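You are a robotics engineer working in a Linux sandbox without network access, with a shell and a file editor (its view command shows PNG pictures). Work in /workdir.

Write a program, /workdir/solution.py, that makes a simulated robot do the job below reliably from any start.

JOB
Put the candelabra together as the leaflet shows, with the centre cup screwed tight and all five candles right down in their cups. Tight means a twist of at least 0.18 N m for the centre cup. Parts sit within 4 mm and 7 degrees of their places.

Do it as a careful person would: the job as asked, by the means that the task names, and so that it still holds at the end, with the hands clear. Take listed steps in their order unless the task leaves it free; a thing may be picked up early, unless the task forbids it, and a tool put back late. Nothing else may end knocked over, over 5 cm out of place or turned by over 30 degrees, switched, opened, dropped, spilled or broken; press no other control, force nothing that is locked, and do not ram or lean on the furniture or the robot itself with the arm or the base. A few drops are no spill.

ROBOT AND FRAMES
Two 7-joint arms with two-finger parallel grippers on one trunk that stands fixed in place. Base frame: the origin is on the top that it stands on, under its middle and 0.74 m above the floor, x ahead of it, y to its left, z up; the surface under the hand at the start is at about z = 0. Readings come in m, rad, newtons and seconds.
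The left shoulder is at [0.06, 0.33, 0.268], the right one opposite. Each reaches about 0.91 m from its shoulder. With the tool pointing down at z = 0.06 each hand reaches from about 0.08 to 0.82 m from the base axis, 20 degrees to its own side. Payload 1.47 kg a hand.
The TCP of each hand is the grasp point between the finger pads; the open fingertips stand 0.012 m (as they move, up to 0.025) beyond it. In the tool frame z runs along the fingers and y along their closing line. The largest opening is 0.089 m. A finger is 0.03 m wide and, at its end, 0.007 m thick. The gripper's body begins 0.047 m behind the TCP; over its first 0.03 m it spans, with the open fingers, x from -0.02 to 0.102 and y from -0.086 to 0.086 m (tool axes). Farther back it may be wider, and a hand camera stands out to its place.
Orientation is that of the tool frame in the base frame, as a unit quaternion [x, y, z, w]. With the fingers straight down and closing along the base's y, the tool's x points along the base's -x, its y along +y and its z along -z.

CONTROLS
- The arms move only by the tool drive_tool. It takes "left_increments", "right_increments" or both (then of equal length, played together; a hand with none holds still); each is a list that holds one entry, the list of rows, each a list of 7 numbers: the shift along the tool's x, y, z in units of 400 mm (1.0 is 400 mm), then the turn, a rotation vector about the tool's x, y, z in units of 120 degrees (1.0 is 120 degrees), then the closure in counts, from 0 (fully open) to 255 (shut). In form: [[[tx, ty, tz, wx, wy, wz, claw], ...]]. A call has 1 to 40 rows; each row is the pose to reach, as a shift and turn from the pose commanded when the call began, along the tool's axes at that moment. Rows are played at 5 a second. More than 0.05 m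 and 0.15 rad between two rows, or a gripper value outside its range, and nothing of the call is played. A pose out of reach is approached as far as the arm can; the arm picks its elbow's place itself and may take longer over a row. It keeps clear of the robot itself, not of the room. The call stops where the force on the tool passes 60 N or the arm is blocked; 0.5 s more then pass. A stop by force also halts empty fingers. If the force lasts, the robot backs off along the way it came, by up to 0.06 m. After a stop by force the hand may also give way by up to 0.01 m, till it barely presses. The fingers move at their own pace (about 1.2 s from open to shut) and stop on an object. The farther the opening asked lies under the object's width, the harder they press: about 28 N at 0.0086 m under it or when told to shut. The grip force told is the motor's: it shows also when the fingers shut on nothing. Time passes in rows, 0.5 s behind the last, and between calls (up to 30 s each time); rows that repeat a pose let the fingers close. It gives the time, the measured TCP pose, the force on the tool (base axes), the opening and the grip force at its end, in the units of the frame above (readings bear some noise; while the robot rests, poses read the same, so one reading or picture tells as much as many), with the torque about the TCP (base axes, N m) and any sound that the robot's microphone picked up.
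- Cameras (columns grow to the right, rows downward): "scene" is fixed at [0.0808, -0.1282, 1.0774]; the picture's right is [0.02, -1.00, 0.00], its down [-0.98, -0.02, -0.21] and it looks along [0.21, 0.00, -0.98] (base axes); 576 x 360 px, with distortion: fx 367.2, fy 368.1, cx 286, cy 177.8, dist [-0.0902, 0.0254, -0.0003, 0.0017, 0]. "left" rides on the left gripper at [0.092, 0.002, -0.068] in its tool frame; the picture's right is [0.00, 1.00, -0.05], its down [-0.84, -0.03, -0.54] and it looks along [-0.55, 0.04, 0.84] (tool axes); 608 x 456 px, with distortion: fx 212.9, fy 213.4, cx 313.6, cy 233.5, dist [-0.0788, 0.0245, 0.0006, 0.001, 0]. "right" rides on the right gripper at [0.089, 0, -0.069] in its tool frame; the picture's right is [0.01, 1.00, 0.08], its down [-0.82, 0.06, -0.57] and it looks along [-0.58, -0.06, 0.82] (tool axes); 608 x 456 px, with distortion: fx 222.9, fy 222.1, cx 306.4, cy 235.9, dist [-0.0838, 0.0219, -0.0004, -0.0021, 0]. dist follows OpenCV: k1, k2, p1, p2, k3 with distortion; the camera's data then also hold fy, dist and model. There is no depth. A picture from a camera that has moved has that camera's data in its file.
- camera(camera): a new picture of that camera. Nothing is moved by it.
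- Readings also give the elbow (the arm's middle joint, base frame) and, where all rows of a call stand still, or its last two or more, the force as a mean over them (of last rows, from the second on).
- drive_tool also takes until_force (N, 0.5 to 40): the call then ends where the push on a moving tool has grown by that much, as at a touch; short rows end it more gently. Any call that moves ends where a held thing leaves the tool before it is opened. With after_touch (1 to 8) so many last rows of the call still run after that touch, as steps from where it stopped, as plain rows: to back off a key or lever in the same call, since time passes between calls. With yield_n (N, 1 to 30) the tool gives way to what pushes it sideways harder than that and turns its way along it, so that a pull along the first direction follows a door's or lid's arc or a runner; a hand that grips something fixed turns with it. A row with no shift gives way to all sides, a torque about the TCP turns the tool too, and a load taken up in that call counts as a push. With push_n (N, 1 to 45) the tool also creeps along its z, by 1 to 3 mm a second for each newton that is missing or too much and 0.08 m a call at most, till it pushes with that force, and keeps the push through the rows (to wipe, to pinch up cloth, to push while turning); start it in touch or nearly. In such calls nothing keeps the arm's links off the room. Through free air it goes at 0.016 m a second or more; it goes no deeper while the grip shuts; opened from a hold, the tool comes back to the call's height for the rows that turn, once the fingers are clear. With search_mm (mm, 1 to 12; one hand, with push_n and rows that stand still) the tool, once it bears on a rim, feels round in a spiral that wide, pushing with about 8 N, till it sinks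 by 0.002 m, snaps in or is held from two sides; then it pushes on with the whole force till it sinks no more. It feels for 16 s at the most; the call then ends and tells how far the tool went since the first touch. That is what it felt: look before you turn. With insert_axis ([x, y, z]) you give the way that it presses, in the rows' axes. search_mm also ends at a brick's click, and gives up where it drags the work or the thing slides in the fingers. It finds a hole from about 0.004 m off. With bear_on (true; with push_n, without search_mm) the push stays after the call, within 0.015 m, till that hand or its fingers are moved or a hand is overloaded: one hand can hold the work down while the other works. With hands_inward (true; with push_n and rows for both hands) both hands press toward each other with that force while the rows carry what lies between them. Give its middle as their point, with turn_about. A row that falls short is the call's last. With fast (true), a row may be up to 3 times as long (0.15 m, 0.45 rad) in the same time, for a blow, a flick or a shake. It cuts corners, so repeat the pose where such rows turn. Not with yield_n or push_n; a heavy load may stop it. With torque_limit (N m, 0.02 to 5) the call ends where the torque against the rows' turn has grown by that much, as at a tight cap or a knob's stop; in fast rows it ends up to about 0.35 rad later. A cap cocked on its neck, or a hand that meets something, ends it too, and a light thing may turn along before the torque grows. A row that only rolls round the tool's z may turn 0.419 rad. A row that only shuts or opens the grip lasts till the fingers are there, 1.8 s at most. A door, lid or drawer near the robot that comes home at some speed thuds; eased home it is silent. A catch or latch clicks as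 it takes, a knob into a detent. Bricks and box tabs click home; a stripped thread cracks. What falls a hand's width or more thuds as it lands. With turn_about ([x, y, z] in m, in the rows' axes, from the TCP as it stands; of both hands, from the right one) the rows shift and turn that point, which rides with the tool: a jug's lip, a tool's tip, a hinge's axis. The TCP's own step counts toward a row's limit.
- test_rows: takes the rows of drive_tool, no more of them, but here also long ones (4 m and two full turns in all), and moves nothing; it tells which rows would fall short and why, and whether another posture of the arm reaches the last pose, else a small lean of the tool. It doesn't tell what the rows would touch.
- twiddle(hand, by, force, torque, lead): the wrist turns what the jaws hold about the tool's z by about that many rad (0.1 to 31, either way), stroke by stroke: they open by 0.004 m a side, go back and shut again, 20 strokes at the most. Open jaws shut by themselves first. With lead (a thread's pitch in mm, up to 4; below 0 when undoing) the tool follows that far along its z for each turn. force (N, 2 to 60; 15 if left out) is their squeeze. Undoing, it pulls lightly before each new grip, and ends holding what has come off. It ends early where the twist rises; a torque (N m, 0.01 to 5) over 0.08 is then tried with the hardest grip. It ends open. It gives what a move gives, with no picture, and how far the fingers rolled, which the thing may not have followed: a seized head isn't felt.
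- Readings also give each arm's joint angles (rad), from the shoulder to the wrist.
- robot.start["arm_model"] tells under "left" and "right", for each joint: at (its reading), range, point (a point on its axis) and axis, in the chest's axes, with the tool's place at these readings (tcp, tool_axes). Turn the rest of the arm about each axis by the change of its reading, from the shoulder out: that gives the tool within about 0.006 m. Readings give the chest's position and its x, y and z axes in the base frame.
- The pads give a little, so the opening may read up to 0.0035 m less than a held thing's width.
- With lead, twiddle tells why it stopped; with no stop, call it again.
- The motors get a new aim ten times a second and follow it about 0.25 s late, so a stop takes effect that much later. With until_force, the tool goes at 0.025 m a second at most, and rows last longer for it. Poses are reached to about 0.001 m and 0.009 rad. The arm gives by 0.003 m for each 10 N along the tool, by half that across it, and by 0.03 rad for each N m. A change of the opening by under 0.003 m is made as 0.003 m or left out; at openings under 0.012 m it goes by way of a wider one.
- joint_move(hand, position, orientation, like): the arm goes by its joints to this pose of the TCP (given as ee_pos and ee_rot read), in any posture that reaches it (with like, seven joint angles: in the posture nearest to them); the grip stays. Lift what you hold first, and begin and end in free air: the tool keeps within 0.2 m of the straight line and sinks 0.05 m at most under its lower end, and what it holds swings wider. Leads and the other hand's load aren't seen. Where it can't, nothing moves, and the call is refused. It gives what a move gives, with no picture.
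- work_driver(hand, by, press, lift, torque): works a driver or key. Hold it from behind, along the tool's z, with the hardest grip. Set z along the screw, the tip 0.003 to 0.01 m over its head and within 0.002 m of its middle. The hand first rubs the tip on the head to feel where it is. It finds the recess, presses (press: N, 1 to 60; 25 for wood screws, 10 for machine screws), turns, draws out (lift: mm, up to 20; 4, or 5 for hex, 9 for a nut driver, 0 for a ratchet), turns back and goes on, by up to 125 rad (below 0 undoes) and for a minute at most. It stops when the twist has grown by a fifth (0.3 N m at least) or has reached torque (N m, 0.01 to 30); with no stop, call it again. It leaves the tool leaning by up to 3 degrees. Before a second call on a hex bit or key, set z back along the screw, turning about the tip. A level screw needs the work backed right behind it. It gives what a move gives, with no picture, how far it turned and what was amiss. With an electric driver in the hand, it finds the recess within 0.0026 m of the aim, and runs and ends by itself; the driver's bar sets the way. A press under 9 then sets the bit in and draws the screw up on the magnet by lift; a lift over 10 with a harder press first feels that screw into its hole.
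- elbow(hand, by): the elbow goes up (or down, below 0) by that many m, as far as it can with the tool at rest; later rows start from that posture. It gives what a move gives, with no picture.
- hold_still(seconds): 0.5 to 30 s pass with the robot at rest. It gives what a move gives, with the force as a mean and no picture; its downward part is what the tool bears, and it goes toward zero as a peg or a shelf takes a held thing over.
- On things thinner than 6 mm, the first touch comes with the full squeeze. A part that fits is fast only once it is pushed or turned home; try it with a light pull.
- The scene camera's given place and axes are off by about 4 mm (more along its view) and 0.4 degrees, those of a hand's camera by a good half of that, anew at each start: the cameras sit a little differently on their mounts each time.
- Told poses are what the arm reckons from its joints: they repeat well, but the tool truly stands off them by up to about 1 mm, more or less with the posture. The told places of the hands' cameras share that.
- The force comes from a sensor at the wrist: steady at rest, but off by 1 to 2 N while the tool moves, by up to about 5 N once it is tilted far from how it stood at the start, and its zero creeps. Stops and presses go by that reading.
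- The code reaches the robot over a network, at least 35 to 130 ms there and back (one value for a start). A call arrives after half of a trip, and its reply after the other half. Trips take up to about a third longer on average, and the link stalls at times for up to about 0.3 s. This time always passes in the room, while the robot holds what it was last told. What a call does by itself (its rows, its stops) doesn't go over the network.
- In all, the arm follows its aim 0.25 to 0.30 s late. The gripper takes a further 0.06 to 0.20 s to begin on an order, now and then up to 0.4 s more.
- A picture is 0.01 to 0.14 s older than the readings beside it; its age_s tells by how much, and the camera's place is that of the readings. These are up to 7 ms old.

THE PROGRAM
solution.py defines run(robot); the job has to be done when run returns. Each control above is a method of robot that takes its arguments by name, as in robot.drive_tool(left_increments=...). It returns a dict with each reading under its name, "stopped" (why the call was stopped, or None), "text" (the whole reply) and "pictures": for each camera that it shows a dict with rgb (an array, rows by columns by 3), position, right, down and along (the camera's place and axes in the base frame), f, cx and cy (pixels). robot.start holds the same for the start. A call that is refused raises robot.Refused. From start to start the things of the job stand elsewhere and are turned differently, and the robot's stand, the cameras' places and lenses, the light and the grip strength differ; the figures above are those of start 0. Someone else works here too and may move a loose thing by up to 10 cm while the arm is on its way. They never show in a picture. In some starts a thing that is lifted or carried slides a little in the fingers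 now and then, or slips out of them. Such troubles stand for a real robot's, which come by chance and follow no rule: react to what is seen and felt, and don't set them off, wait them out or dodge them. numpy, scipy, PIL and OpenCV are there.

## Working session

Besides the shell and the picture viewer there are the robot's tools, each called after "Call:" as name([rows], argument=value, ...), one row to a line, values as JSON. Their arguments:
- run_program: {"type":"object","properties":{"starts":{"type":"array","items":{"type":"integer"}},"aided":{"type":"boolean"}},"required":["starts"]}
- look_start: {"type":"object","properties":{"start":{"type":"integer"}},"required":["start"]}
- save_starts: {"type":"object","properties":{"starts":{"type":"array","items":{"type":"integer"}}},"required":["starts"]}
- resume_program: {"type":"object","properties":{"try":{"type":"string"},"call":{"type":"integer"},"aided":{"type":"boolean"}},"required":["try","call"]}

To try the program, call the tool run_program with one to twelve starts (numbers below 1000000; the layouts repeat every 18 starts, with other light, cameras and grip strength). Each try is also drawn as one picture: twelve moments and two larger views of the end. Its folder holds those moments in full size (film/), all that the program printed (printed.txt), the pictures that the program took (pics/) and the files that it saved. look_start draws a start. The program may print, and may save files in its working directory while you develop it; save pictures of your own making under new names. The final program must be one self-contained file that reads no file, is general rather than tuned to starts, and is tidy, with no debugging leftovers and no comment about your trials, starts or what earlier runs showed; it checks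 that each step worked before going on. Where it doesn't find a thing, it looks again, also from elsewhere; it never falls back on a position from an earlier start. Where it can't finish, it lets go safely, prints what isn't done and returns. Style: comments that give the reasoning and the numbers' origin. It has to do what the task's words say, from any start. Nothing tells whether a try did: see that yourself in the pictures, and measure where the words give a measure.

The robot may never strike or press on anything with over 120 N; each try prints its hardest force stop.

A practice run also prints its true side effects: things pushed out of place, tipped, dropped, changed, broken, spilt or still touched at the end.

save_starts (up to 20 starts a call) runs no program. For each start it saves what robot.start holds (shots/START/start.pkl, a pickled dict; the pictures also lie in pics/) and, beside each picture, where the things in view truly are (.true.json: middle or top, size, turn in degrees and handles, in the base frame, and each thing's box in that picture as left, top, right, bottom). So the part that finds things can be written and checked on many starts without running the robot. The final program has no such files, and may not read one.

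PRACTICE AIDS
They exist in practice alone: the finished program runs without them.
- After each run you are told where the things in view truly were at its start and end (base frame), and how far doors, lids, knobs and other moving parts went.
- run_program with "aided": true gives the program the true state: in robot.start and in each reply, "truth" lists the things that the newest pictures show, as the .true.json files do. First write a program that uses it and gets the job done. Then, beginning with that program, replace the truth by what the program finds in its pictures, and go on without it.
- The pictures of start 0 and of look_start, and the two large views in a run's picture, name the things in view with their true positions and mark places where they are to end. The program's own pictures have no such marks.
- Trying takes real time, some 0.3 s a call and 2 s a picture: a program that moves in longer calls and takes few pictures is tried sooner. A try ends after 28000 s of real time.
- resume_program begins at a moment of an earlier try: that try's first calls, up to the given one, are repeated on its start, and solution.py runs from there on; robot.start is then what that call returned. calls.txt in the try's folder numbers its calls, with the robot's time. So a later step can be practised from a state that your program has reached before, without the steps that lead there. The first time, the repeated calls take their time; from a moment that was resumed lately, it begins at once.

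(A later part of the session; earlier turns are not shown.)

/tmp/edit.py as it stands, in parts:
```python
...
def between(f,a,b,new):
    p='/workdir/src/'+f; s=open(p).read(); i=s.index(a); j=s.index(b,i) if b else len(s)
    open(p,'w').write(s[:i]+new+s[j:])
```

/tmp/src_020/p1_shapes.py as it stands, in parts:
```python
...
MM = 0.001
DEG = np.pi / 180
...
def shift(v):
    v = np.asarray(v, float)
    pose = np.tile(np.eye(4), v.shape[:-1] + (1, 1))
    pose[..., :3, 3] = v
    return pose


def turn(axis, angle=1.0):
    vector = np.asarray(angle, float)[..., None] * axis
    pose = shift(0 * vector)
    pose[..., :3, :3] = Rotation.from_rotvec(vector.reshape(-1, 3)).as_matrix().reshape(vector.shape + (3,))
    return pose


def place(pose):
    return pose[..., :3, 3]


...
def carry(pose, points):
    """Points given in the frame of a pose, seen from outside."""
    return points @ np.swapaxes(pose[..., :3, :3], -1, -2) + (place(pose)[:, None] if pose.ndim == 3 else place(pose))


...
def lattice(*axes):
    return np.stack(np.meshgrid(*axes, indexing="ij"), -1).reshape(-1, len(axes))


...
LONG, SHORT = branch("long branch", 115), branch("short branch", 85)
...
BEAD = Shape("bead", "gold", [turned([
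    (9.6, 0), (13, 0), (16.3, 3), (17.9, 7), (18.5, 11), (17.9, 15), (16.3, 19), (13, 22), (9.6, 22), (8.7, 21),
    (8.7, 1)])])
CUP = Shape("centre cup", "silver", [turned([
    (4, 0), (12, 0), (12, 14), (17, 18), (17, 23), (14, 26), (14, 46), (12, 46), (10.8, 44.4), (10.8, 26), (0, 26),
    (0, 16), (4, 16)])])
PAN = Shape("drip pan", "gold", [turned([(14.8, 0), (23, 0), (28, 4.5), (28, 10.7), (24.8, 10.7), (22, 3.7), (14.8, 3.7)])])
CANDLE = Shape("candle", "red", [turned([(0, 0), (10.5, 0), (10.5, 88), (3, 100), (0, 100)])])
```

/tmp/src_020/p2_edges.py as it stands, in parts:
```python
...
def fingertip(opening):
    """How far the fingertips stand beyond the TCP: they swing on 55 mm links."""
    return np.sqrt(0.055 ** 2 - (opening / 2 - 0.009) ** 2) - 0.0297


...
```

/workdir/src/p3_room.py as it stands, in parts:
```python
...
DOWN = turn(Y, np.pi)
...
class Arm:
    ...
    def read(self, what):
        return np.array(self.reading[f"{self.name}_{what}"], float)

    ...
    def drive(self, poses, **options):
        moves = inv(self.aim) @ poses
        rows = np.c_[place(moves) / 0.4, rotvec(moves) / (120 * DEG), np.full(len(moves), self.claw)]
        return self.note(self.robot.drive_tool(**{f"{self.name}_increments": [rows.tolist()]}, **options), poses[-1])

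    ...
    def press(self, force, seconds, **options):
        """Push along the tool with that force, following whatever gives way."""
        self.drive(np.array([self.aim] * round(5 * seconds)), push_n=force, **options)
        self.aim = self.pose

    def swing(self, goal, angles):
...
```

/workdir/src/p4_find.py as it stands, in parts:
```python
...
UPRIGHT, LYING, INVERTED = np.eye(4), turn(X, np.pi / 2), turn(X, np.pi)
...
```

```bash
cd /workdir && cat dev/log.py dev/lib.py dev/resume.py dev/edit.py dev/build.sh dev/show.sh dev/ctx.sh dev/lowers.py dev/test_find.py; ls runs | tail -30; ls runs/021_start6 runs/021_start6/* | head -60
```

```text
# ======================= development logging (not part of the final program) =======================
import pickle as _pk, time as _time
np.set_printoptions(suppress=True, precision=2, linewidth=220)
_LOG = {'views': [], 'calls': 0}
def _save():
    _pk.dump(_LOG, open('log.pkl', 'wb'))
_look = Arm.look
def _look2(self):
    r = self.robot.camera(camera=self.name); p = r['pictures'][self.name]; _LOG['calls'] += 1
    v = View(p, self.mount, self.pose, self.opening); v.index = len(_LOG['views']); v.truth = r.get('truth')
    job = _LOG_JOB[0] if _LOG_JOB else None
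    _LOG['views'].append(dict(cam=self.name, pic={k: x for k, x in p.items() if k != 'rgb'}, tool=self.pose, opening=self.opening, mount=self.mount.error.copy(),
        truth=r.get('truth'), call=_LOG['calls'], level=job.table.level if job else 0, things=[(t.shape.name, t.pose.copy(), t is self.held) for t in job.things] if job else []))
    print(f'  [{_LOG["calls"]}] look {v.index} {self.name}')
    return v
_LOG_JOB = []
Arm.look = _look2
def lean_and_yaw(pose):
    axis = np.cross(-Z, pose[:3, 2])
    lean = unit(axis) * np.arctan2(norm(axis), -pose[2, 2])
    return lean, heading((turn(-lean) @ pose @ DOWN)[:3, 0])
_note = Arm.note
def _note2(self, reading, aim=None):
    _LOG['calls'] += 1
    r = _note(self, reading, aim)
    import sys
    names = []; f = sys._getframe(1)
    while f and len(names) < 3:
        if not f.f_code.co_name.startswith('_') and f.f_code.co_name not in ('drive', 'swing', 'run', '<module>'): names.append(f.f_code.co_name)
        f = f.f_back
    lean, yaw = lean_and_yaw(self.pose)
    extra = {k: v for k, v in reading.items() if not k.startswith(('left', 'right', 'chest')) and k not in ('text', 'pictures', 'truth', 'time', 'stopped')}
    print(f'    [{_LOG["calls"]}]', '<'.join(names), self.name[0], (place(self.pose) * 1000).round(1), 'e', ((place(self.pose) - place(self.aim)) * 1000).round(1), 'yaw %.1f lean %.1f' % (yaw / DEG, norm(lean) / DEG), 'F', self.read('ft_force'), 'M', self.read('moment'), 'op %.1f' % (self.opening * 1000),
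          'q', self.read('joint angles').round(1), 't', reading['time'], ('STOP ' + r[:70]) if r else '', extra or '')
    return r
Arm.note = _note2
import io as _io, zlib as _zlib
class _P(_pk.Pickler):
    def persistent_id(self, o):
        if isinstance(o, Shape): return ('shape', o.name)
        if isinstance(o, type) and globals().get(o.__name__) is o and o.__module__ == Shape.__module__: return ('class', o.__name__)
        if isinstance(o, View): return ('none',)
        if _LOG_JOB and o is _LOG_JOB[0].robot: return ('robot',)
def _snap(tag, extra=None):
    if not _LOG_JOB: return
    f = _io.BytesIO(); _P(f).dump((_LOG_JOB[0], extra)); S = _LOG.setdefault('snaps', [])
    S.append((tag, _LOG['calls'], _zlib.compress(f.getvalue(), 1))); return len(S) - 1
_tinit = Trouble.__init__
def _tinit2(self, *a):
    import sys
    loc = {k: v for k, v in sys._getframe(1).f_locals.items() if isinstance(v, (Arm, Thing, Seat)) or isinstance(v, np.ndarray) and v.size <= 16}
    print('  TROUBLE', *a, '[snap %s]' % _snap(a[0] if a else '', loc)); _tinit(self, *a)
Trouble.__init__ = _tinit2
_pinit = Planner.__init__
def _pinit2(self, robot):
    _pinit(self, robot); _LOG_JOB[:] = [self]; _LOG['start'] = {k: v for k, v in robot.start.items() if k != 'pictures'}
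Planner.__init__ = _pinit2
_NAMES = {'bead': 'spacer bead', 'candle': 'red candle', 'foot': 'candelabra foot'}
def _err(t):
    for e in _LOG['views'][::-1][:12]:
        c = [x for x in e['truth'] or [] if x['name'] == _NAMES.get(t.shape.name, t.shape.name)]
        if c:
            x = min(c, key=lambda x: norm(t.middle - x['centre']))
            if norm(t.middle - x['centre']) > 0.03 and len(c) < KIT.get(t.shape, 1): continue
            s = 'err %s' % ((t.middle - x['centre']) * 1000).round(1)
            if t.shape in (LONG, SHORT, FOOT): s += ' yaw %.1f' % (wrap(heading(t.pose[:3, 0]) - x['yaw'] * DEG, np.pi / 2) / DEG)
            return s + ' tilt %.1f/%d' % (np.arccos(min(1, t.pose[2, 2])) / DEG, x['tilt'])
    return 'at %s tilt %.1f yaw %.1f' % ((t.middle * 1000).round(1), np.arccos(min(1, t.pose[2, 2])) / DEG, heading(t.pose[:3, 0]) / DEG)
def _wrap(owner, name, after, before=None):
    f = owner[name] if isinstance(owner, dict) else getattr(owner, name)
    def g(*a, **k):
        b = before(*a, **k) if before else None
        t = _time.process_time(); r = f(*a, **k)
        s = after(r, b, *a, **k)
        if s: print('*', name, s, '(%.1fs)' % (_time.process_time() - t))
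        return r
    g.__code__ = g.__code__.replace(co_name='_g')
    owner.__setitem__(name, g) if isinstance(owner, dict) else setattr(owner, name, g)
import sys as _sys
_wrap(globals(), 'track', lambda r, b, g, *a, **k: None if _sys._getframe(2).f_code.co_name == 'identify' else '%s %.2f %s' % (g[0].shape.name, r, _err(g[0])))
_wrap(globals(), 'candidates', lambda r, b, s, *a: '%s %s' % (s.name, [round(float(x[0]), 2) for x in r[:KIT.get(s, 1) + 3]]))
_wrap(Job, 'identify', lambda r, b, j, t: '%s %.2f %s' % (t.shape.name, r, _err(t)))
_wrap(Job, 'find', lambda r, b, *a, **k: '; '.join(t.shape.name + ' ' + _err(t) for t in r))
_wrap(Job, 'calibrate', lambda r, b, j: ' '.join('%s %s %s' % (arm.name, place(arm.mount.error) * 1000, rotvec(arm.mount.error) / DEG) for arm in j.arms) + ' level %.1f foot %s' % (j.table.level * 1000, _err(j.foot)))
_wrap(Job, 'rehearse', lambda r, b, j: str([round(float(x[0]), 2) for x in r]))
_wrap(Job, 'plan', lambda r, b, j, seat, *a, **k: '#%s %s %s slant %.0f from %s to %s final %s' % ([s.part for s in j.seats].index(seat.part), seat.part.shape.name, r[0].name, r[1] / DEG, place(r[2]), place(r[3]), r[4]))
_wrap(Job, 'gauge', lambda r, b, j, seat, views: '%s rise %s agree %.2f %s' % (seat.part.shape.name, r and round(r * 1000, 1), agreement([seat.part], views, others=j.things)[0], _err(seat.part)))
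_wrap(Job, 'sight_held', lambda r, b, j, arm, v: '%s agree %.2f moved %s %s %s' % (arm.held.shape.name, agreement([arm.held], [v])[0], ((carry(arm.grip, arm.held.shape.middle) - carry(b, arm.held.shape.middle)) * 1000).round(1), (rotvec(arm.grip @ inv(b)) / DEG).round(1), _err(arm.held)), lambda j, arm, v: arm.grip.copy())
_wrap(Job, 'lower', lambda r, b, j, arm, seat, home: '%s %s calls %d off(tool) %s' % (arm.held.shape.name, r, _LOG['calls'] - b, (place(inv(home) @ arm.pose) * 1000).round(1)), lambda *a: _LOG['calls'])
_wrap(Job, 'sight_post', lambda r, b, j, v: _err(j.foot))
for _n in ('advance', 'set_aside', 'tighten', 'recover'): _wrap(Job, _n, lambda *a: None, lambda j, seat, n=_n: print('* ====', n, seat.part.shape.name, 'after call', _LOG['calls'], '[snap %s]' % _snap(n, seat)))
_run = run
def run(robot):
    t = _time.process_time()
    try: _run(robot)
    finally:
        _save(); print(' ' * 3000); print('cpu', round(_time.process_time() - t), 'calls', _LOG['calls'], 'views', len(_LOG['views']))
import sys,glob,pickle,time,os
sys.path.insert(0,'/workdir/dev')
from util import load,sheet,grid
for f in sorted(glob.glob('/workdir/src/p*.py')): exec(compile(open(f).read(),f,'exec'))
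np.set_printoptions(suppress=True,precision=2,linewidth=200)
BY={'long branch':LONG,'short branch':SHORT,'spacer bead':BEAD,'drip pan':PAN,'red candle':CANDLE,'centre cup':CUP,'candelabra foot':FOOT}
def view_of(f,mounts):
    p,d=load(f); c=d['cam']; s=d['state']; m=mounts.setdefault(c,Mount())
    if c=='scene': v=View(p,m)
    else:
        T=shift(s[c+'_ee_pos']); T[:3,:3]=Rotation.from_quat(s[c+'_ee_rot']).as_matrix()
        v=View(p,m,T,s[c+'_opening'])
    v.truth=d['reply'].get('truth'); v.cam=c; return v
def truth_things(tr):
    out=[]
    for t in tr:
        if t['name'] in BY:
            s=BY[t['name']]; out.append(Thing(s,shift([*t['centre'][:2],t['foot_top_z'][0]])@turn(Z,t['yaw']*DEG)))
    return out
def overlay(v,group,others=(),size=600,pad=1.25,dots=True,gain=1.0):
    pts,tg=v.outline(group,others)
    if len(pts)==0: return np.zeros((size,size,3),np.uint8)
    uv=v.project(pts); c=(uv.min(0)+uv.max(0))/2; k=size/(pad*np.ptp(uv,axis=0).max()+4)
    M=np.array([[k,0,size/2-k*c[0]],[0,k,size/2-k*c[1]]])
    im=cv2.warpAffine(v.rgb,M,(size,size),flags=cv2.INTER_CUBIC)
    im=(255*(im/255.)**(0.75)).astype(np.uint8)
    if dots:
        for q in (uv-c)*k+size/2: cv2.circle(im,(int(q[0]*16),int(q[1]*16)),20,(0,255,255),-1,cv2.LINE_AA,4)
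    return im
class FakeRobot:
    def __init__(s,start): s.start=start
    def camera(s,camera): return s.start
def start_of(i): return pickle.load(open(f'/workdir/shots/{i}/start.pkl','rb'))
SH={s.name:s for s in BY.values()}
def run_views(d,shared=True):
    L=pickle.load(open(d+'/log.pkl','rb')); fs=[f for f in sorted(glob.glob(d+'/pics/*.png'),key=lambda f:int(os.path.basename(f).split('_')[0])) if '/000_' not in f and 'scene' not in f]
    fs=fs[-len(L['views']):]
    assert len(fs)==len(L['views']),(len(fs),len(L['views']))
    M={'left':Mount(),'right':Mount()}; V=[]
    for k,(f,e) in enumerate(zip(fs,L['views'])):
        m=M[e['cam']]
        if not shared: m=Mount(); m.error=e['mount']
        v=View(dict(e['pic'],rgb=cv2.imread(f)[:,:,::-1]),m,e['tool'],e['opening']); v.truth=e['truth']; v.cam=e['cam']; v.entry=e; v.index=k; V.append(v)
    return V,M,L
RUNS=[f'/workdir/runs/013_start{i}' for i in range(18,27)]+[f'/workdir/runs/014_start{i}' for i in range(27,36)]
def all_truth(V):
    out=[]
    for v in V:
        for t in v.truth or []:
            if not any(t['name']==o['name'] and norm(np.array(t['centre'])-o['centre'])<0.005 for o in out): out.append(t)
    return out
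def true_level(tr): return [t['foot_top_z'][0] for t in tr if t['name']=='candelabra foot'][0]

import io,zlib
def restore(d,k,robot=None):
    L=pickle.load(open(d+'/log.pkl','rb')); tag,call,blob=L['snaps'][k]
    class U(pickle.Unpickler):
        def persistent_load(self,p): return {'shape':lambda:SH[p[1]],'class':lambda:globals()[p[1]],'none':lambda:None,'robot':lambda:robot}[p[0]]()
    return U(io.BytesIO(zlib.decompress(blob))).load()
def put(arm,pose,q=None):
    q=arm.solve(pose[None])[0][0] if q is None else q
    arm.reading=dict(arm.reading); arm.reading[arm.name+'_ee_pos']=place(pose); arm.reading[arm.name+'_ee_rot']=Rotation.from_matrix(pose[:3,:3]).as_quat(); arm.reading[arm.name+'_joint angles']=q; arm.aim=pose
    if arm.held: arm.held.pose=pose@arm.grip
def map_image(job,k=4):
    H=job.table.heights.reshape(len(job.table.xs),-1)
    ins=(job.table.inset(job.table.cells)>0).reshape(H.shape)
    im=cv2.applyColorMap((H/0.28*255).astype(np.uint8),cv2.COLORMAP_JET); im[~ins]//=3
    im=cv2.resize(im[::-1,::-1],None,fx=k,fy=k,interpolation=0)
    px=lambda p:(int((job.table.ys[-1]-p[1])/0.01*k+k/2),int((job.table.xs[-1]-p[0])/0.01*k+k/2))
    for t in job.things:
        for p in t.cloud: cv2.circle(im,px(p),1,{'red':(0,0,255),'gold':(0,200,255),'silver':(200,200,200)}[t.shape.colour],-1)
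    for a in job.arms:
        for b in a.balls(a.read('joint angles')[None])[0]: cv2.circle(im,px(b),int(b[3]*100*k),(255,255,255),1)
    return im
# usage: resume.py RUN SNAP  -> solution.py that carries on from that snapshot
import sys,pickle,base64,subprocess
subprocess.run('/workdir/dev/build.sh')
L=pickle.load(open(sys.argv[1]+'/log.pkl','rb')); tag,call,blob=L['snaps'][int(sys.argv[2])]
open('/workdir/solution.py','a').write(f'''
import base64 as _b64
_BLOB = {base64.b64encode(blob)!r}
def _jinit(self, robot):
    SH = {{s.name: s for s in (FOOT, *KIT)}}
    class U(_pk.Unpickler):
        def persistent_load(s, p): return {{'shape':lambda:SH[p[1]],'class':lambda:globals()[p[1]],'none':lambda:None,'robot':lambda:robot}}[p[0]]()
    job, extra = U(_io.BytesIO(_zlib.decompress(_b64.b64decode(_BLOB)))).load()
    self.__dict__.update(job.__dict__); _LOG_JOB[:] = [self]; _LOG['calls'] = {call}
Job.__init__ = _jinit
Job.prepare = lambda self: None
''' + (open(sys.argv[3]).read() if len(sys.argv)>3 else ''))
print('resume at call',call,tag)
import sys
def sub(f,a,b,n=1):
    s=open('/workdir/src/'+f).read() if '/' not in f else open(f).read()
    assert s.count(a)==n,(f,a[:60],s.count(a))
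    open('/workdir/src/'+f if '/' not in f else f,'w').write(s.replace(a,b))
def between(f,a,b,new):
    p='/workdir/src/'+f; s=open(p).read(); i=s.index(a); j=s.index(b,i) if b else len(s)
    open(p,'w').write(s[:i]+new+s[j:])
#!/bin/bash
cd /workdir; cat src/p[1-9]*.py dev/log.py > solution.py; python3 -c "
import solution"
#!/bin/bash
grep -n -E '^\*|TROUBLE|Not done|Stopped|put together|Error|error' /workdir/runs/$1/printed.txt | cut -c1-${2:-170}
#!/bin/bash
# ctx.sh RUN PATTERN BEFORE AFTER [max]
grep -E -m ${5:-1} -B$3 -A$4 "$2" /workdir/runs/$1/printed.txt | sed -e 's/ q \[[^]]*\]//' -e 's/ M \[[^]]*\]//' -e 's/ e \[[^]]*\]//' -e 's/STOP stopped in row/STOP/' -e 's/  */ /g' | cut -c1-${W:-150}
import re,sys
for d in sys.argv[2:]:
    print('==',d); seq=[]
    for l in open(d+'/printed.txt'):
        m=re.match(r'\s+\[\d+\] (\S*)<lower\S* . \[(.*?)\].* F \[(.*?)\]',l)
        if m: seq.append(('s' if 'went since' in l else m[1][0],[float(x) for x in m[2].split()],float(m[3].split()[2])))
        if l.startswith('* lower'):
            show=sys.argv[1] in l
            if show: print('  ',l.split()[2][:5],' '.join('%s%.1f/%.0fN'%(k,p[2]-seq[-1][1][2],f) for k,p,f in seq),l[l.index('off'):].split(' (')[0].replace('(tool)',''),end=' ')
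            seq=[]
        elif l.startswith('* gauge') and 'show' in dir() and show: print(' '.join(l.split()[2:])[:64]); show=False
exec(open('/workdir/dev/lib.py').read())
for d in sys.argv[1:]:
    V,M,L=run_views(d,True); V=[v for v in V[:24] if v.truth]
    tr=[x for x in all_truth(V) if x['name'] in BY]
    T=Table(); T.level=true_level(tr)
    for v in V: T.carve(v)
    known=[]; s=d[-11:]
    for shape,n in {FOOT:1,**KIT}.items():
        if shape in (FOOT,LONG): plan=Plan(T,V,known)
        c=candidates(shape,plan,V,known); out=''
        for sc,t in c[:n+2]:
            ok=any(BY[x['name']] is shape and norm((t.middle-x['centre'])[:2])<0.008 for x in tr)
            if overlap(t,known): continue
            out+=(' %d' if ok else ' (%d)')%(100*sc)
            if ok: known.append(t); T.claim(t)
        s+=' |'+shape.name[:3]+out+('' if sum(t.shape is shape for t in known)==n else ' MISS')
    print(s,flush=True)
014_start27
014_start28
014_start29
014_start30
014_start31
014_start32
014_start33
014_start34
014_start35
015_start4
016_start4
017_start1
017_start4
018_start4
019_start4
020_start1
020_start4
021_start0
021_start10
021_start11
021_start12
021_start13
021_start2
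021_start3
021_start5
021_start6
021_start7
021_start8
021_start9
022_start12
runs/021_start6/calls.txt
runs/021_start6/film.png
runs/021_start6/log.pkl
runs/021_start6/printed.txt
runs/021_start6/solution.py

runs/021_start6:
calls.txt
film
film.png
log.pkl
pics
printed.txt
solution.py

runs/021_start6/film:
00_0s.png
01_51s.png
02_132s.png
03_253s.png
04_395s.png
05_606s.png
06_926s.png
07_1141s.png
08_1413s.png
09_1741s.png
10_2381s.png
11_2683s.png

runs/021_start6/pics:
000_left.json
000_left.png
000_right.json
000_right.png
000_scene.json
000_scene.png
001_left.json
001_left.png
002_right.json
002_right.png
006_left.json
006_left.png
008_left.json
008_left.png
011_right.json
011_right.png
013_right.json
013_right.png
016_right.json
016_right.png
020_right.json
020_right.png
024_right.json
024_right.png
028_right.json
028_right.png
030_right.json
030_right.png
032_right.json
032_right.png
```

View /workdir/start0/pics/000_scene.png

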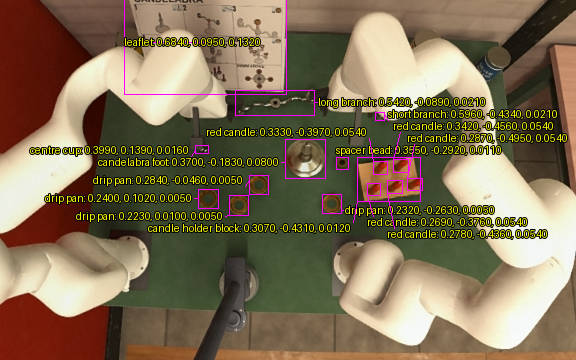

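```bash
cd /workdir && python3 dev/lowers.py candle runs/021_start{0,2,5,7,12} | cut -c1-220; grep -v '^\s*$' runs/022_start12/printed.txt | sed -e 's/ q \[[^]]*\]//' -e 's/  */ /g' | grep -E 'wring|press|push|twist|exp' | cut -c1-200 | head -40; tail -50 runs/022_start12/solution.py | cut -c1-200 | grep -v _BLOB
```

```text
== runs/021_start0
   candl f17.0/-1N p16.3/5N s8.3/-1N p7.4/6N p3.7/8N p0.0/10N p0.0/9N off [-4.1 -2.3  0.2] candle rise -2.0 agree 0.37 err [1.9 0.4 0.4] tilt 0.5/3 (0.4s)
   candl f17.2/-0N p16.3/5N s10.6/1N p1.6/4N p0.0/9N off [-1.5  0.3 -0.1] candle rise -1.4 agree 0.71 err [-0.1 1.1 0.4] tilt 0.5/0 (0.4s)
   candl f16.2/-1N p13.7/4N p8.2/5N p0.0/9N p0.0/9N off [-1.2 -0.6 -0.1] candle rise -0.4 agree 0.67 err [0.6 0.8 0.4] tilt 0.3/1 (0.4s)
   candl f17.9/-1N p16.3/2N p9.5/6N p0.0/7N p0.0/9N off [ 0.3  0.4 -0. ] candle rise -1.7 agree 0.57 err [-0.1 -0. 0.4] tilt 0.3/2 (0.5s)
   candl f18.2/-1N p16.7/5N p16.5/7N s8.3/-1N p0.0/9N p0.0/11N off [-1.2  0.1  0.2] candle rise 0.2 agree 0.62 err [0.6 0.6 1.4] tilt 0.4/0 (0.4s)
== runs/021_start2
   candl f6.4/-0N p6.4/5N s1.3/4N p1.1/6N p1.0/10N p1.1/12N p0.1/12N p0.0/11N off [  2.3  -5.3 -10.2] candle rise -2.3 agree 0.60 err [ -3.3 -2.9 -10. ] tilt 2.2/4 (0
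   candl f20.2/0N p20.1/6N s13.4/-0N p7.8/6N p0.2/9N p0.0/11N off [-1.4 -1.6  2.9] candle rise -4.0 agree 0.54 err [-2.1 1.3 0. ] tilt 1.2/3 (0.4s)
   candl f16.6/0N p16.4/4N s9.7/6N p9.6/7N p6.1/8N p0.0/10N p0.0/10N off [ 1.2 -2.2  0.2] candle rise -0.6 agree 0.65 err [-0.1 -0.2 0. ] tilt 0.5/1 (0.4s
   candl f16.5/-1N p16.3/4N s8.3/-1N p0.1/6N p0.0/10N off [-1.5  0.3 -0.6] candle rise -1.0 agree 0.73 err [-0.8 0.1 0. ] tilt 1.1/1 (0.4s)
   candl f20.0/0N p20.0/5N s11.5/-0N p0.0/6N p0.0/10N off [-2.6 -0.6  2.3] candle rise -3.0 agree 0.53 err [-1.2 0.3 0. ] tilt 0.6/1 (0.4s)
== runs/021_start5
   candl f16.5/0N p4.4/2N p0.1/6N p0.0/9N off [ 0.1  0.9 -0.8] candle rise -0.2 agree 0.76 err [ 0.3 -0.9 0.3] tilt 0.4/0 (0.4s
   candl f15.5/-1N p1.9/1N p0.0/8N off [-0.2  0.  -0.3] candle rise -0.9 agree 0.74 err [-1.3 0.5 0.3] tilt 0.7/0 (0.2s)
   candl f16.5/1N p3.6/1N p0.0/6N p0.0/10N off [-0.6 -0.2 -0.1] candle rise -0.0 agree 0.66 err [0.1 0.1 0.3] tilt 0.5/0 (0.4s)
   candl f15.8/-1N p1.5/2N p0.0/11N off [-0.1  0.4 -0.9] candle rise 0.1 agree 0.70 err [-0.2 -0.4 0.3] tilt 0.5/0 (0.5s)
   candl f18.0/0N p7.2/2N p0.0/7N p0.0/10N off [ 0.5  0.  -0.2] candle rise -1.2 agree 0.64 err [-0.4 0.7 0.3] tilt 0.1/1 (0.4s)
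== runs/021_start7
   candl f16.1/0N p11.8/4N p0.4/4N p0.0/9N off [ 0.5 -0.  -2. ] candle rise 1.8 agree 0.60 err [0.7 0.7 0.7] tilt 0.3/1 (0.4s)
   candl f17.5/-0N p16.9/6N s7.8/-1N p0.0/7N p0.0/8N off [-1.5 -0.6  0.8] candle rise -0.2 agree 0.68 err [ 0.5 -0.7 0.7] tilt 1.0/1 (0.4s
   candl f17.4/-0N p17.3/4N s10.9/-0N p2.4/6N p0.1/9N p0.0/10N off [-0.7 -0.2 -0.1] candle rise 0.3 agree 0.69 err [-0.1 -0. 0.7] tilt 0.4/0 (0.4s)
   candl f16.7/-0N p7.3/3N p0.0/7N p0.0/10N off [-0.4 -0.2 -0.7] candle rise 2.7 agree 0.64 err [ 0.8 -1.4 3.5] tilt 0.1/1 (0.4s)
   candl f16.6/0N p12.7/4N p5.9/5N p0.0/9N p0.0/10N off [-1.1  0.2  0.6] candle rise -1.8 agree 0.60 err [0.1 0.1 0.7] tilt 0.5/1 (0.5s)
== runs/021_start12
   candl f3.3/0N p3.0/5N s0.5/5N p0.4/6N p0.3/10N p0.2/11N p0.1/12N p0.0/9N off [ -1.4   5.3 -14.6] candle rise 16.4 agree 0.62 err [0.9 0.5 3.7] tilt 0.9/2 (0.4s)
   candl f0.4/-0N p0.3/4N p0.2/6N p0.1/8N p0.0/11N p-0.1/14N p0.0/11N off [ -1.3  -1.2 -12.3] candle rise 11.6 agree 0.82 err [ 0.2 0.6 -1.1] tilt 1.2/2 (0.3s
   candl f0.3/0N p0.2/5N p0.2/7N p0.1/10N p0.1/9N p-0.1/12N p0.0/9N off [ -2.   -0.6 -12.4] candle rise 11.9 agree 0.81 err [ 0.2 0. -0.8] tilt 0.6/2 (0.4s)
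   candl f0.3/-0N p0.2/5N p0.1/8N p0.2/9N p0.0/12N p-0.1/13N p0.0/9N off [ -0.2  -0.5 -11.5] candle rise 9.7 agree 0.58 err [ 0. -0.4 -3.1] tilt 1.5/2 (0.4s)
   candl f0.8/0N p0.7/5N p0.6/7N p0.2/9N p0.1/11N p-0.2/13N p0.0/12N off [ -2.3   0.5 -11.7] candle rise 10.5 agree 0.69 err [ 1. 0. -1.3] tilt 2.2/1 (0.4s)
   candl f0.5/0N p0.5/6N p0.4/8N p0.2/8N p0.1/10N p-0.1/13N p0.0/11N off [ -1.8   0.1 -12.2] candle rise 10.4 agree 0.71 err [ 1. -0.2 -1.4] tilt 2.4/2 (0.4s
   candl f0.6/-0N p0.4/6N p0.4/6N p0.2/9N p0.1/12N p-0.1/13N p0.0/8N off [  0.1   1.  -11.1] candle rise 16.5 agree 0.68 err [1. 1. 4.7] tilt 1.0/2 (0.4s)
   candl f0.2/-0N p0.1/6N p0.1/5N p0.0/8N p-0.1/11N p-0.1/13N p0.0/10N off [ -0.5  -0.9 -11.5] candle rise 10.8 agree 0.67 err [ 0.2 0.1 -0.9] tilt 0.4/2 (0.3s
   candl f0.3/1N p0.3/5N p0.2/6N p0.2/9N p0.1/10N p0.0/13N p0.0/10N off [ -0.2   0.2 -10.8] candle rise 7.0 agree 0.49 err [-0.4 0.6 -4.8] tilt 1.6/2 (0.4s)
   candl f0.3/-0N p0.2/5N p0.1/8N p0.1/9N p0.0/11N p0.0/14N p0.0/9N off [ -2.3  -0.4 -10.8] candle rise 9.4 agree 0.79 err [ 0.5 0.5 -2.5] tilt 2.9/2 (0.4s)
   candl f0.4/-0N p0.3/4N p0.3/7N p0.2/8N p0.1/11N p-0.2/13N p0.0/10N off [-1.9 -0.1 -9.7] candle rise 10.6 agree 0.65 err [-0.1 -0.2 -0.2] tilt 2.6/2 (0.4
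   candl f3.6/-1N p3.2/5N s0.6/6N p0.6/7N p0.5/8N p0.4/10N p0.0/12N p0.0/10N off [  2.9   0.9 -13.6] candle rise 12.7 agree 0.74 err [-0. -0.1 -0. ] tilt 1.6/1 (0.3s
   candl f0.4/-0N p0.3/6N p0.2/8N p0.2/9N p0.1/11N p0.0/15N p0.0/11N off [ -1.1  -0.7 -12.2] candle rise 11.8 agree 0.68 err [-0.1 0.6 -1. ] tilt 1.3/1 (0.4s
   candl f0.3/-1N p0.3/3N p0.3/7N p0.2/9N p0.1/10N p-0.1/12N p0.0/10N off [  0.4   0.4 -12.9] candle rise 15.5 agree 0.64 err [0.9 0.3 2.7] tilt 0.2/1 (0.4s)
   candl f0.1/-1N p0.0/5N p0.2/6N p0.1/10N p0.0/10N p0.0/13N p0.0/8N off [ -0.7  -0.4 -11.9] candle rise 11.7 agree 0.80 err [-0. 0.7 -1.1] tilt 0.8/1 (0.4s)
   candl f0.0/-1N p-0.1/4N p0.1/8N p0.0/9N p-0.1/11N p0.0/12N p0.0/9N off [ -1.1  -0.5 -12.4] candle rise 12.4 agree 0.83 err [ 0.2 0.4 -0.3] tilt 0.1/0 (0.4s
   candl f0.2/-1N p0.1/6N p0.1/7N p0.2/8N p0.2/10N p0.0/12N p0.0/11N off [  0.3  -0.7 -11.9] candle rise 12.1 agree 0.68 err [0.1 0.7 0.4] tilt 0.6/1 (0.4s)
   candl f0.1/-0N p0.0/6N p0.0/8N p-0.1/9N p0.1/11N p0.0/12N p0.0/9N off [ -0.4  -0.8 -11.1] candle rise 11.9 agree 0.70 err [0.5 0.4 0.2] tilt 0.6/1 (0.4s)
   candl f0.5/-0N p0.4/6N p0.2/6N p0.1/10N p0.0/11N p0.0/13N p0.0/9N off [ -0.7  -1.1 -11.2] candle rise 11.3 agree 0.68 err [ 0.2 0.9 -0.4] tilt 0.2/1 (0.3s
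   candl f0.3/-1N p0.2/5N p0.1/9N p0.1/9N p0.0/11N p-0.1/15N p0.0/9N off [ -0.8  -1.2 -11.2] candle rise 10.4 agree 0.70 err [ 0.5 1.2 -1.4] tilt 0.4/1 (0.3s
   candl f0.0/-1N p-0.1/5N p0.2/8N p0.2/9N p0.1/11N p0.0/13N p0.0/11N off [ -0.7   0.4 -11.1] candle rise 12.8 agree 0.72 err [0.2 0.6 1.1] tilt 1.2/1 (0.4s)
   candl f0.2/-0N p0.1/6N p0.1/8N p0.1/7N p0.0/11N p0.0/13N p0.0/11N off [ -1.7   0.1 -10.7] candle rise 7.0 agree 0.73 err [-0.2 -0.5 -3.8] tilt 0.9/1 (0.4s
   candl f0.3/-1N p0.2/3N p0.2/7N p0.1/9N p0.0/11N p0.0/15N p0.0/8N off [ -0.8   0.6 -10.2] candle rise 10.9 agree 0.71 err [-0.2 -0.4 0.1] tilt 1.7/1 (0.3s
 [407] press<advance<persist l [444.4 27.9 209.4] e [ 0.4 -0.3 -0.2] yaw 39.7 lean 1.9 F [-3.7 1.4 10.9] M [0.16 0.25 0.08] op 20.8 t 928.8 
 [409] press<advance<persist l [445.5 27.3 208.8] e [ 1.1 -0.6 -0.6] yaw 39.8 lean 1.9 F [-3.4 1.2 13.4] M [0.19 0.29 0.09] op 20.8 t 931.6 
 [411] press<advance<persist l [445.9 26.5 208. ] e [ 0.4 -0.8 -0.8] yaw 39.8 lean 2.0 F [-2.3 0.8 15.4] M [0.08 0.27 0.07] op 20.8 t 934.3 
 [413] press<advance<persist l [446.4 25.7 207.3] e [ 0.5 -0.8 -0.7] yaw 39.8 lean 2.1 F [-1.9 -0.3 17.7] M [0.06 0.16 0.07] op 20.8 t 937.1 
 [415] press<advance<persist l [447.2 24.8 206.3] e [ 0.8 -0.9 -1. ] yaw 39.7 lean 2.2 F [-2. -1.8 19.9] M [-0.11 0.16 0.06] op 20.8 t 939.8 
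 [417] press<advance<persist l [448.5 22.6 204. ] e [ 1.3 -2.2 -2.3] yaw 39.6 lean 2.5 F [-0.9 -3.7 22.2] M [-0.19 0.05 0.03] op 20.8 t 942.6 
 [419] press<advance<persist l [449. 22.2 201.1] e [ 0.5 -0.4 -2.9] yaw 39.5 lean 2.8 F [ 0. -5.2 23.9] M [-0.2 -0.03 0.02] op 20.8 t 945.3 
 [421] press<advance<persist l [450.4 19.7 198.2] e [0. 0. 0.] yaw 39.4 lean 3.2 F [ 0.5 -7.3 29.4] M [-0.37 -0.07 0.02] op 20.8 t 948.1 
 [443] press<insert<advance l [365.3 244.3 213.7] e [ 1.2 -0.6 -0.8] yaw -91.0 lean 0.2 F [-2.6 -1.2 11.2] M [-0.05 0.26 -0.03] op 20.8 t 984.8 
* X twist rise 7.5 [-0.5 0. 10.1] [0.08 0.12 0.12] [0.366, 0.246, 0.171] 0 -155.0 [('centr', [0.406, 0.139, 0.168], 0)]
* X twist rise 0.1 [-2.4 -1.2 11.4] [0.05 0.21 0.08] [0.366, 0.246, 0.163] 0 -155.0 [('centr', [0.406, 0.139, 0.168], 0)]
 [467] press<insert<advance l [486.4 167.4 251.8] e [-0.3 -0.9 -0.2] yaw -137.5 lean 0.3 F [-3.5 -0.1 10.1] M [0.06 0.28 0.02] op 20.8 t 1026.6 
 [469] press<insert<advance l [487.2 167.3 251.8] e [ 0.8 -0.1 0. ] yaw -137.5 lean 0.3 F [-4.5 0.4 13.1] M [0.05 0.37 0.02] op 20.8 t 1029.3 
 [471] press<insert<advance l [487.3 167.2 251.7] e [ 0.1 -0.1 -0.1] yaw -137.5 lean 0.5 F [-4.4 0.7 15.8] M [0.06 0.3 0.01] op 20.8 t 1032.1 
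 [473] press<insert<advance l [487.9 167.2 251.1] e [ 0.6 0. -0.6] yaw -137.5 lean 0.7 F [-3.7 0.8 17.7] M [0.14 0.27 0. ] op 20.8 t 1034.9 
 [475] press<insert<advance l [489.2 166.9 247.7] e [ 1.3 -0.3 -3.4] yaw -137.5 lean 0.8 F [-3.3 1.6 19.9] M [ 0.17 0.33 -0.03] op 20.8 t 1037.6 
 [477] press<insert<advance l [489.8 166.8 247. ] e [ 0.6 -0.1 -0.7] yaw -137.5 lean 1.2 F [-2.5 2.2 22.5] M [ 0.14 0.32 -0.05] op 20.8 t 1040.4 
 [479] press<insert<advance l [490.3 166.7 243.6] e [ 0.5 -0.1 -3.4] yaw -137.4 lean 1.2 F [-2.6 1.7 24.6] M [ 0.18 0.26 -0.03] op 20.8 t 1043.1 
 [481] press<insert<advance l [491.3 166.7 234.8] e [0. 0. 0.] yaw -137.4 lean 1.2 F [-3. 2.7 28.7] M [ 0.2 0.39 -0.07] op 20.8 t 1045.9 
 [485] travel<look_at<<genexpr> l [471.7 140.4 330.1] e [-0.7 -1. 0.2] yaw 179.8 lean 0.3 F [ 0. -0.2 -0.1] M [0.04 0.02 0. ] op 41.6 t 1051.9 
 [486] open_to<look_at<<genexpr> l [472. 140.9 329.6] e [-0.4 -0.5 -0.3] yaw 179.9 lean 0.2 F [ 0.4 0.1 -0.6] M [0. 0.05 0. ] op 88.8 t 1053.8 
 [488] travel<look_at<<genexpr> l [340.3 137.3 329.9] e [-0.2 -0.3 -0. ] yaw -0.1 lean 0.1 F [ 0.2 -0.2 -0.3] M [0.04 0.03 0. ] op 88.8 t 1058.6 
 [490] travel<look_at<<genexpr> l [491.2 167.7 369.1] e [ 0.3 -0.2 0.1] yaw 179.9 lean 0.1 F [ 0.2 -0.1 -0.1] M [ 0.03 0.03 -0.01] op 88.8 t 1063.6 
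 [492] travel<look_at<<genexpr> l [485.2 167.1 369.2] e [-0.3 -0.1 0.2] yaw -59.7 lean 0.1 F [ 0.3 0.1 -0.3] M [-0.01 0.04 0. ] op 88.8 t 1067.0 
 [494] travel<look_at<<genexpr> l [486.6 164.8 368.6] e [-0.2 -0.7 -0.6] yaw -179.9 lean 0.2 F [ 0.7 0. -0.2] M [0.01 0.11 0. ] op 88.8 t 1070.5 
 [495] travel<look_at<<genexpr> l [488.6 162.5 369.4] e [-0.2 -0.3 0.4] yaw 60.1 lean 0.1 F [ 0.3 -0.2 -0.6] M [0.04 0.04 0. ] op 88.8 t 1073.6 
 [511] press<insert<advance l [326. 115.1 251.3] e [-0.2 -0.7 -0.5] yaw 173.9 lean 0.6 F [-5.1 2.8 10.1] M [0.24 0.37 0.01] op 20.8 t 1101.4 
 [513] press<insert<advance l [326. 115.1 251.3] e [0. 0. 0.] yaw 173.9 lean 0.3 F [-4.3 2. 12.5] M [0.2 0.36 0.01] op 20.8 t 1104.2 
 [515] press<insert<advance l [326.1 115. 246.9] e [0. 0. 0.] yaw 173.9 lean 0.3 F [-5. 2. 15.8] M [0.22 0.37 0. ] op 20.8 t 1106.9 
 [517] press<insert<advance l [326.6 114.5 245.3] e [ 0.5 -0.5 -1.6] yaw 173.9 lean 0.3 F [-5.2 2.4 17.1] M [0.25 0.4 0.02] op 20.8 t 1109.7 
 [519] press<insert<advance l [326.3 114.4 239.9] e [0. 0. 0.] yaw 174.0 lean 0.3 F [-4.1 3.2 17.2] M [0.25 0.29 0.01] op 20.8 t 1112.5 
 [521] press<insert<advance l [326.6 113.9 234.6] e [0. 0. 0.] yaw 174.0 lean 0.3 F [-6.7 3.2 23.5] M [0.31 0.3 0.04] op 20.8 t 1115.2 
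 [525] travel<look_at<<genexpr> l [473.4 142.3 329.3] e [ 0.1 0. -0.6] yaw 179.8 lean 0.2 F [-0.2 -0.1 -0.3] M [ 0.02 -0.03 -0.01] op 41.6 t 1120.9 
 [526] open_to<look_at<<genexpr> l [473.1 142. 329.4] e [-0.2 -0.3 -0.5] yaw -179.9 lean 0.1 F [-0.2 0.2 -0.5] M [-0.02 -0.03 -0.01] op 88.4 t 1122.8 
 [528] travel<look_at<<genexpr> l [341.4 138.2 329.6] e [-0. -0.3 -0.3] yaw 0.1 lean 0.1 F [ 0.4 -0.3 -0.4] M [ 0.06 0.04 -0.01] op 88.4 t 1127.2 
 [530] travel<look_at<<genexpr> l [335.7 126.3 349.5] e [ 0.1 -0.6 0. ] yaw 90.2 lean 0.2 F [ 0. -0.1 -0.5] M [ 0.05 -0.01 -0.01] op 88.4 t 1130.8 
 [531] travel<look_at<<genexpr> l [328.7 116.4 368.9] e [-0.1 -0.2 -0.1] yaw -179.8 lean 0.2 F [ 0.3 -0.3 0.1] M [ 0.06 0.02 -0.01] op 88.4 t 1133.4 
 [535] travel<look_at<<genexpr> r [ 404.3 -208.5 389.7] e [0.1 0.1 0.1] yaw -175.8 lean 0.3 F [0.1 0.4 0.6] M [-0.04 0.02 -0.02] op 88.8 t 1139.5 
 [536] travel<look_at<<genexpr> r [323.7 109.9 369.2] e [-0.3 0.5 0.5] yaw -60.0 lean 0.3 F [0.6 0.6 0.4] M [-0.07 0.09 -0.02] op 88.8 t 1141.8 
 [539] travel<look_at<<genexpr> l [353.2 330.6 428.5] e [ 0. -0.5 -0.2] yaw 139.9 lean 0.0 F [ 0. -0.1 0. ] M [0.04 0. 0. ] op 88.4 t 1147.8 
    g.__code__ = g.__code__.replace(co_name='_g')
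    owner.__setitem__(name, g) if isinstance(owner, dict) else setattr(owner, name, g)
import sys as _sys
_wrap(globals(), 'track', lambda r, b, g, *a, **k: None if _sys._getframe(2).f_code.co_name == 'identify' else '%s %.2f %s' % (g[0].shape.name, r, _err(g[0])))
_wrap(globals(), 'candidates', lambda r, b, s, *a: '%s %s' % (s.name, [round(float(x[0]), 2) for x in r[:KIT.get(s, 1) + 3]]))
_wrap(Job, 'identify', lambda r, b, j, t: '%s %.2f %s' % (t.shape.name, r, _err(t)))
_wrap(Job, 'find', lambda r, b, *a, **k: '; '.join(t.shape.name + ' ' + _err(t) for t in r))
_wrap(Job, 'calibrate', lambda r, b, j: ' '.join('%s %s %s' % (arm.name, place(arm.mount.error) * 1000, rotvec(arm.mount.error) / DEG) for arm in j.arms) + ' level %.1f foot %s' % (j.table.level * 100
_wrap(Job, 'rehearse', lambda r, b, j: str([round(float(x[0]), 2) for x in r]))
_wrap(Job, 'plan', lambda r, b, j, seat, *a, **k: '#%s %s %s slant %.0f from %s to %s final %s' % ([s.part for s in j.seats].index(seat.part), seat.part.shape.name, r[0].name, r[1] / DEG, place(r[2]),
_wrap(Job, 'gauge', lambda r, b, j, seat, views: '%s rise %s agree %.2f %s' % (seat.part.shape.name, r and round(r * 1000, 1), agreement([seat.part], views, others=j.things)[0], _err(seat.part)))
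_wrap(Job, 'sight_held', lambda r, b, j, arm, v: '%s agree %.2f moved %s %s %s' % (arm.held.shape.name, agreement([arm.held], [v])[0], ((carry(arm.grip, arm.held.shape.middle) - carry(b, arm.held.shap
_wrap(Job, 'lower', lambda r, b, j, arm, seat, home: '%s %s calls %d off(tool) %s' % (arm.held.shape.name, r, _LOG['calls'] - b, (place(inv(home) @ arm.pose) * 1000).round(1)), lambda *a: _LOG['calls'
_wrap(Job, 'sight_post', lambda r, b, j, v: _err(j.foot))
for _n in ('advance', 'set_aside', 'tighten', 'recover'): _wrap(Job, _n, lambda *a: None, lambda j, seat, n=_n: print('* ====', n, seat.part.shape.name, 'after call', _LOG['calls'], '[snap %s]' % _sna
_run = run
def run(robot):
    t = _time.process_time()
    try: _run(robot)
    finally:
        _save(); print(' ' * 3000); print('cpu', round(_time.process_time() - t), 'calls', _LOG['calls'], 'views', len(_LOG['views']))

import base64 as _b64
def _jinit(self, robot):
    SH = {s.name: s for s in (FOOT, *KIT)}
    class U(_pk.Unpickler):
        def persistent_load(s, p): return {'shape':lambda:SH[p[1]],'class':lambda:globals()[p[1]],'none':lambda:None,'robot':lambda:robot}[p[0]]()
    self.__dict__.update(job.__dict__); _LOG_JOB[:] = [self]; _LOG['calls'] = 399
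Job.__init__ = _jinit
Job.prepare = lambda self: None
_N=[0]
def _lower(self, arm, seat, home):
    def rise(): return (place(arm.pose) - place(home))[2]
    def tell(tag):
        tr = arm.look().truth
        c = min([t for t in tr if t['name']=='red candle'], key=lambda t: norm(seat.part.middle - t['centre']))
        print('* X', tag, 'rise %.1f' % (rise()*1000), arm.read('ft_force'), arm.read('moment'), c['centre'], c['tilt'], c['yaw'], [(t['name'][:5], t['centre'], t['tilt']) for t in tr if t['name'] in 
    arm.feel(shift(-4 * MM * Z) @ home, 3, step=1.5 * MM); tell('touch')
    _N[0] += 1
    if _N[0] == 2:
        arm.press(12, 3); tell('12')
        for k in range(2):
            arm.drive(arm.aim @ turn(Z, 10 * DEG * np.sin(np.arange(1, 25) * np.pi / 4)), push_n=12); arm.aim = arm.pose; tell('twist')
    for push in (10, 13, 16, 18, 20, 23, 26, 30, 35):
        if rise() > 1.5 * MM:
            arm.press(push, 2); tell(push)
    return rise() < SEATED
Job.lower = _lower
```

```bash
cd /workdir && cp -r src src_021 && cat > /tmp/e1.py <<'EOF'
exec(open('/workdir/dev/edit.py').read())
between('p3_room.py','    def press(self','    def swing(','''    def press(self, force, seconds, wring=0.0, **options):
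        """Push along the tool with that force, following whatever gives way, and roll to and fro by wring."""
        rolls = wring * np.sin(np.arange(1, round(5 * seconds) + 1) * np.pi / 4)
        self.drive(self.aim @ turn(Z, rolls), push_n=force, **options)
        self.aim = self.pose

''')

between('p6_handle.py','# Width between the pads','class Seat:','''PLAY = 0.02  # the jaws open that much wider than the part
HOVER = 0.06  # the hand takes a last look from that far off
BARRED = 9.0  # the cost of what can't be done
STOPOVER = 0.6  # the cost of setting a part down on its way, where a hand can take it afresh


class Grasp:
    """A hold across a round stretch of a part, with the tool at a slant to that stretch's axis, the frame's z."""

    def __init__(self, frame, width, floor, slant):
        # The pads are 30 mm wide. Near a slant of 45 degrees only a corner gets down to the floor, so that goes on the axis.
        lead = np.clip(-6 * MM / np.tan(1.99 * abs(slant) + 1e-6), -0.015, 0.015)
        tool = turn(Y, slant) @ DOWN
        ahead = -1 if slant > 0 else 1
        corner = carry(tool, np.array([ahead * 0.015, 0, fingertip(width)]))
        self.tool, self.width = frame @ shift((ahead * lead, 0, floor) - corner) @ tool, width
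        self.awkwardness = 0.35 * min(abs(slant), 0.6) + 3 * abs(frame[0, 3])


def grasps(*holds):
    slants = np.array([0, 12, -12, 22, -22, 32, -32, 41, -41, 52, 62, -62, 90, -90]) * DEG
    return [Grasp(*hold, slant) for hold in holds for slant in slants]


def socket_holds(arm):
    """By a socket, with the jaws closing along the branch, so that a fallen one can be rolled back up."""
    frames = shift(arm * X) @ turn(Z, np.array([90, -90]) * DEG)
    return [(frame @ way_up, 0.028, floor) for frame in frames for way_up, floor in ((UPRIGHT, 0.022),)]


# Each hold gives its frame, its width, and the height in that frame down to which the fingers reach: just clear of the
# table, of a collar, or of the candles next door. A part's first grasp is the one by which it is fitted.
GRASPS = {LONG: grasps((UPRIGHT, 0.032, 0.003), *socket_holds(0.115)),
          SHORT: grasps((UPRIGHT, 0.032, 0.003), *socket_holds(0.085)),
          BEAD: grasps((UPRIGHT, 0.037, 0.003)),
          PAN: grasps((UPRIGHT, 0.055, 0.002), (INVERTED, 0.055, -0.0092)),
          CUP: grasps((UPRIGHT, 0.0285, 0.028), (INVERTED, 0.034, -0.028)),
          CANDLE: grasps((UPRIGHT, 0.021, 0.058), (INVERTED, 0.021, -0.04))}


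''')
EOF
python3 /tmp/e1.py; cat > /tmp/t.py <<'EOF'
exec(open('/workdir/dev/lib.py').read())
import re
HOLDS = {LONG: (0.032, 0.003), SHORT: (0.032, 0.003), BEAD: (0.037, 0.003), PAN: (0.055, 0.002),
         CUP: (0.0285, 0.028), CANDLE: (0.021, 0.058)}
def grasp(shape, slant):
    width, floor = HOLDS[shape]
    tool, ahead = turn(Y, slant) @ DOWN, -1 if slant > 0 else 1
    corners = carry(tool, lattice((-0.015, 0.015), [0], [fingertip(width)]))
    return shift([ahead * (0.015 - (ahead * corners[:, 0]).max()), 0, floor - corners[:, 2].min()]) @ tool
for s,g in zip([0, 12, -12, 22, -22, 32, -32, 41, -41, 52, 62, -62, 90, -90],GRASPS[CUP]):
    c=lattice((-0.015, 0.015), [0], [fingertip(g.width)])
    print(s,place(grasp(CUP,s*DEG))*1000,place(g.tool)*1000,(carry(g.tool,c)*1000)[:,::2].ravel())
EOF
python3 /tmp/t.py; grep -h -E "open_to<take" runs/021_start*/printed.txt | grep -o 'op [0-9.]*' | sort | uniq -c | sort -k3 -n | awk '{printf "%s:%s ", $3,$1}'; grep -h -A1 "open_to<take" runs/021_start5/printed.txt | grep 'move<pick' | grep -o 'F \[[^]]*\]'
```

```text
0 [-0.    0.   53.05] [-0.    0.   53.05] [ 15.  28. -15.  28.]
12 [ 4.88  0.   55.62] [ 4.09  0.   55.62] [ 13.55  28.   -15.79  34.24]
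-12 [-4.88  0.   55.62] [-4.09  0.   55.62] [ 15.79  34.24 -13.55  28.  ]
22 [ 8.29  0.   56.84] [ 1.74  0.   56.84] [  6.26  28.   -21.55  39.24]
-22 [-8.29  0.   56.84] [-1.74  0.   56.84] [21.55 39.24 -6.26 28.  ]
32 [10.99  0.   57.19] [ 3.52  0.   57.19] [  2.97  28.   -22.47  43.9 ]
-32 [-10.99   0.    57.19] [-3.52  0.   57.19] [22.47 43.9  -2.97 28.  ]
41 [12.75  0.   56.75] [ 6.    0.   56.75] [  0.89  28.   -21.75  47.68]
-41 [-12.75   0.    56.75] [-6.    0.   56.75] [21.75 47.68 -0.89 28.  ]
52 [13.97  0.   55.24] [ 9.07  0.   55.24] [ -1.44  28.   -19.91  51.64]
62 [14.16  0.   53.  ] [11.12  0.   53.  ] [ -3.95  28.   -18.04  54.49]
-62 [-14.16   0.    53.  ] [-11.12   0.    53.  ] [18.04 54.49  3.95 28.  ]
90 [10.05  0.   43.  ] [10.05  0.   43.  ] [-15.  28. -15.  58.]
-90 [-10.05   0.    43.  ] [-10.05   0.    43.  ] [15. 58. 15. 28.]
0.0:6 20.3:1 20.5:1 20.6:6 20.7:6 20.8:53 20.9:28 28.5:2 28.7:4 28.8:13 28.9:1 29.0:1 29.1:1 29.2:1 31.8:2 31.9:2 32.0:22 36.0:2 36.1:1 36.4:6 36.5:1 36.8:2 36.9:1 37.0:1 40.3:6 40.5:4 40.7:2 40.8:14 40.9:1 41.1:3 41.2:15 41.3:4 41.5:5 41.6:42 48.4:3 48.5:1 48.6:1 48.8:12 48.9:1 49.1:3 49.2:3 49.3:1 51.5:1 51.9:1 52.0:15 52.4:8 52.5:8 52.7:1 52.8:2 52.9:1 54.0:4 54.1:3 54.3:1 54.4:4 54.5:3 54.7:3 54.8:2 54.9:2 55.1:1 55.2:3 55.3:7 55.4:1 55.5:1 55.6:8 55.7:5 55.9:1 56.0:3 56.1:4 56.7:3 56.8:1 56.9:2 57.0:1 57.2:4 57.3:2 57.6:2 74.0:1 74.2:1 74.3:1 74.4:3 74.5:1 74.7:5 74.8:6 74.9:5 75.1:1 75.2:9 75.5:2 75.6:13 75.7:6 75.9:5 76.0:2 76.4:1 F [ 0.2  1.  -1.4]
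F [-0.6  0.  -1.2]
F [-0.4  0.2 -1.4]
F [ 0.  -0.2 -2. ]
F [-0.6  0.5 -0.1]
F [-0.4 -0.1 -0.2]
F [-0.3  0.1 -0.6]
F [-0.2 -0.4 -0.3]
F [ 0.   0.  -0.9]
F [-0.3 -0.3 -0.8]
F [ 0.2  0.6 -0.6]
F [ 0.6  0.6 -0.4]
F [ 0.3  1.  -0.3]
F [0.5 1.  0.1]
F [0.2 0.5 0. ]
F [0.3 0.9 0. ]
F [0.  0.8 0.2]
```

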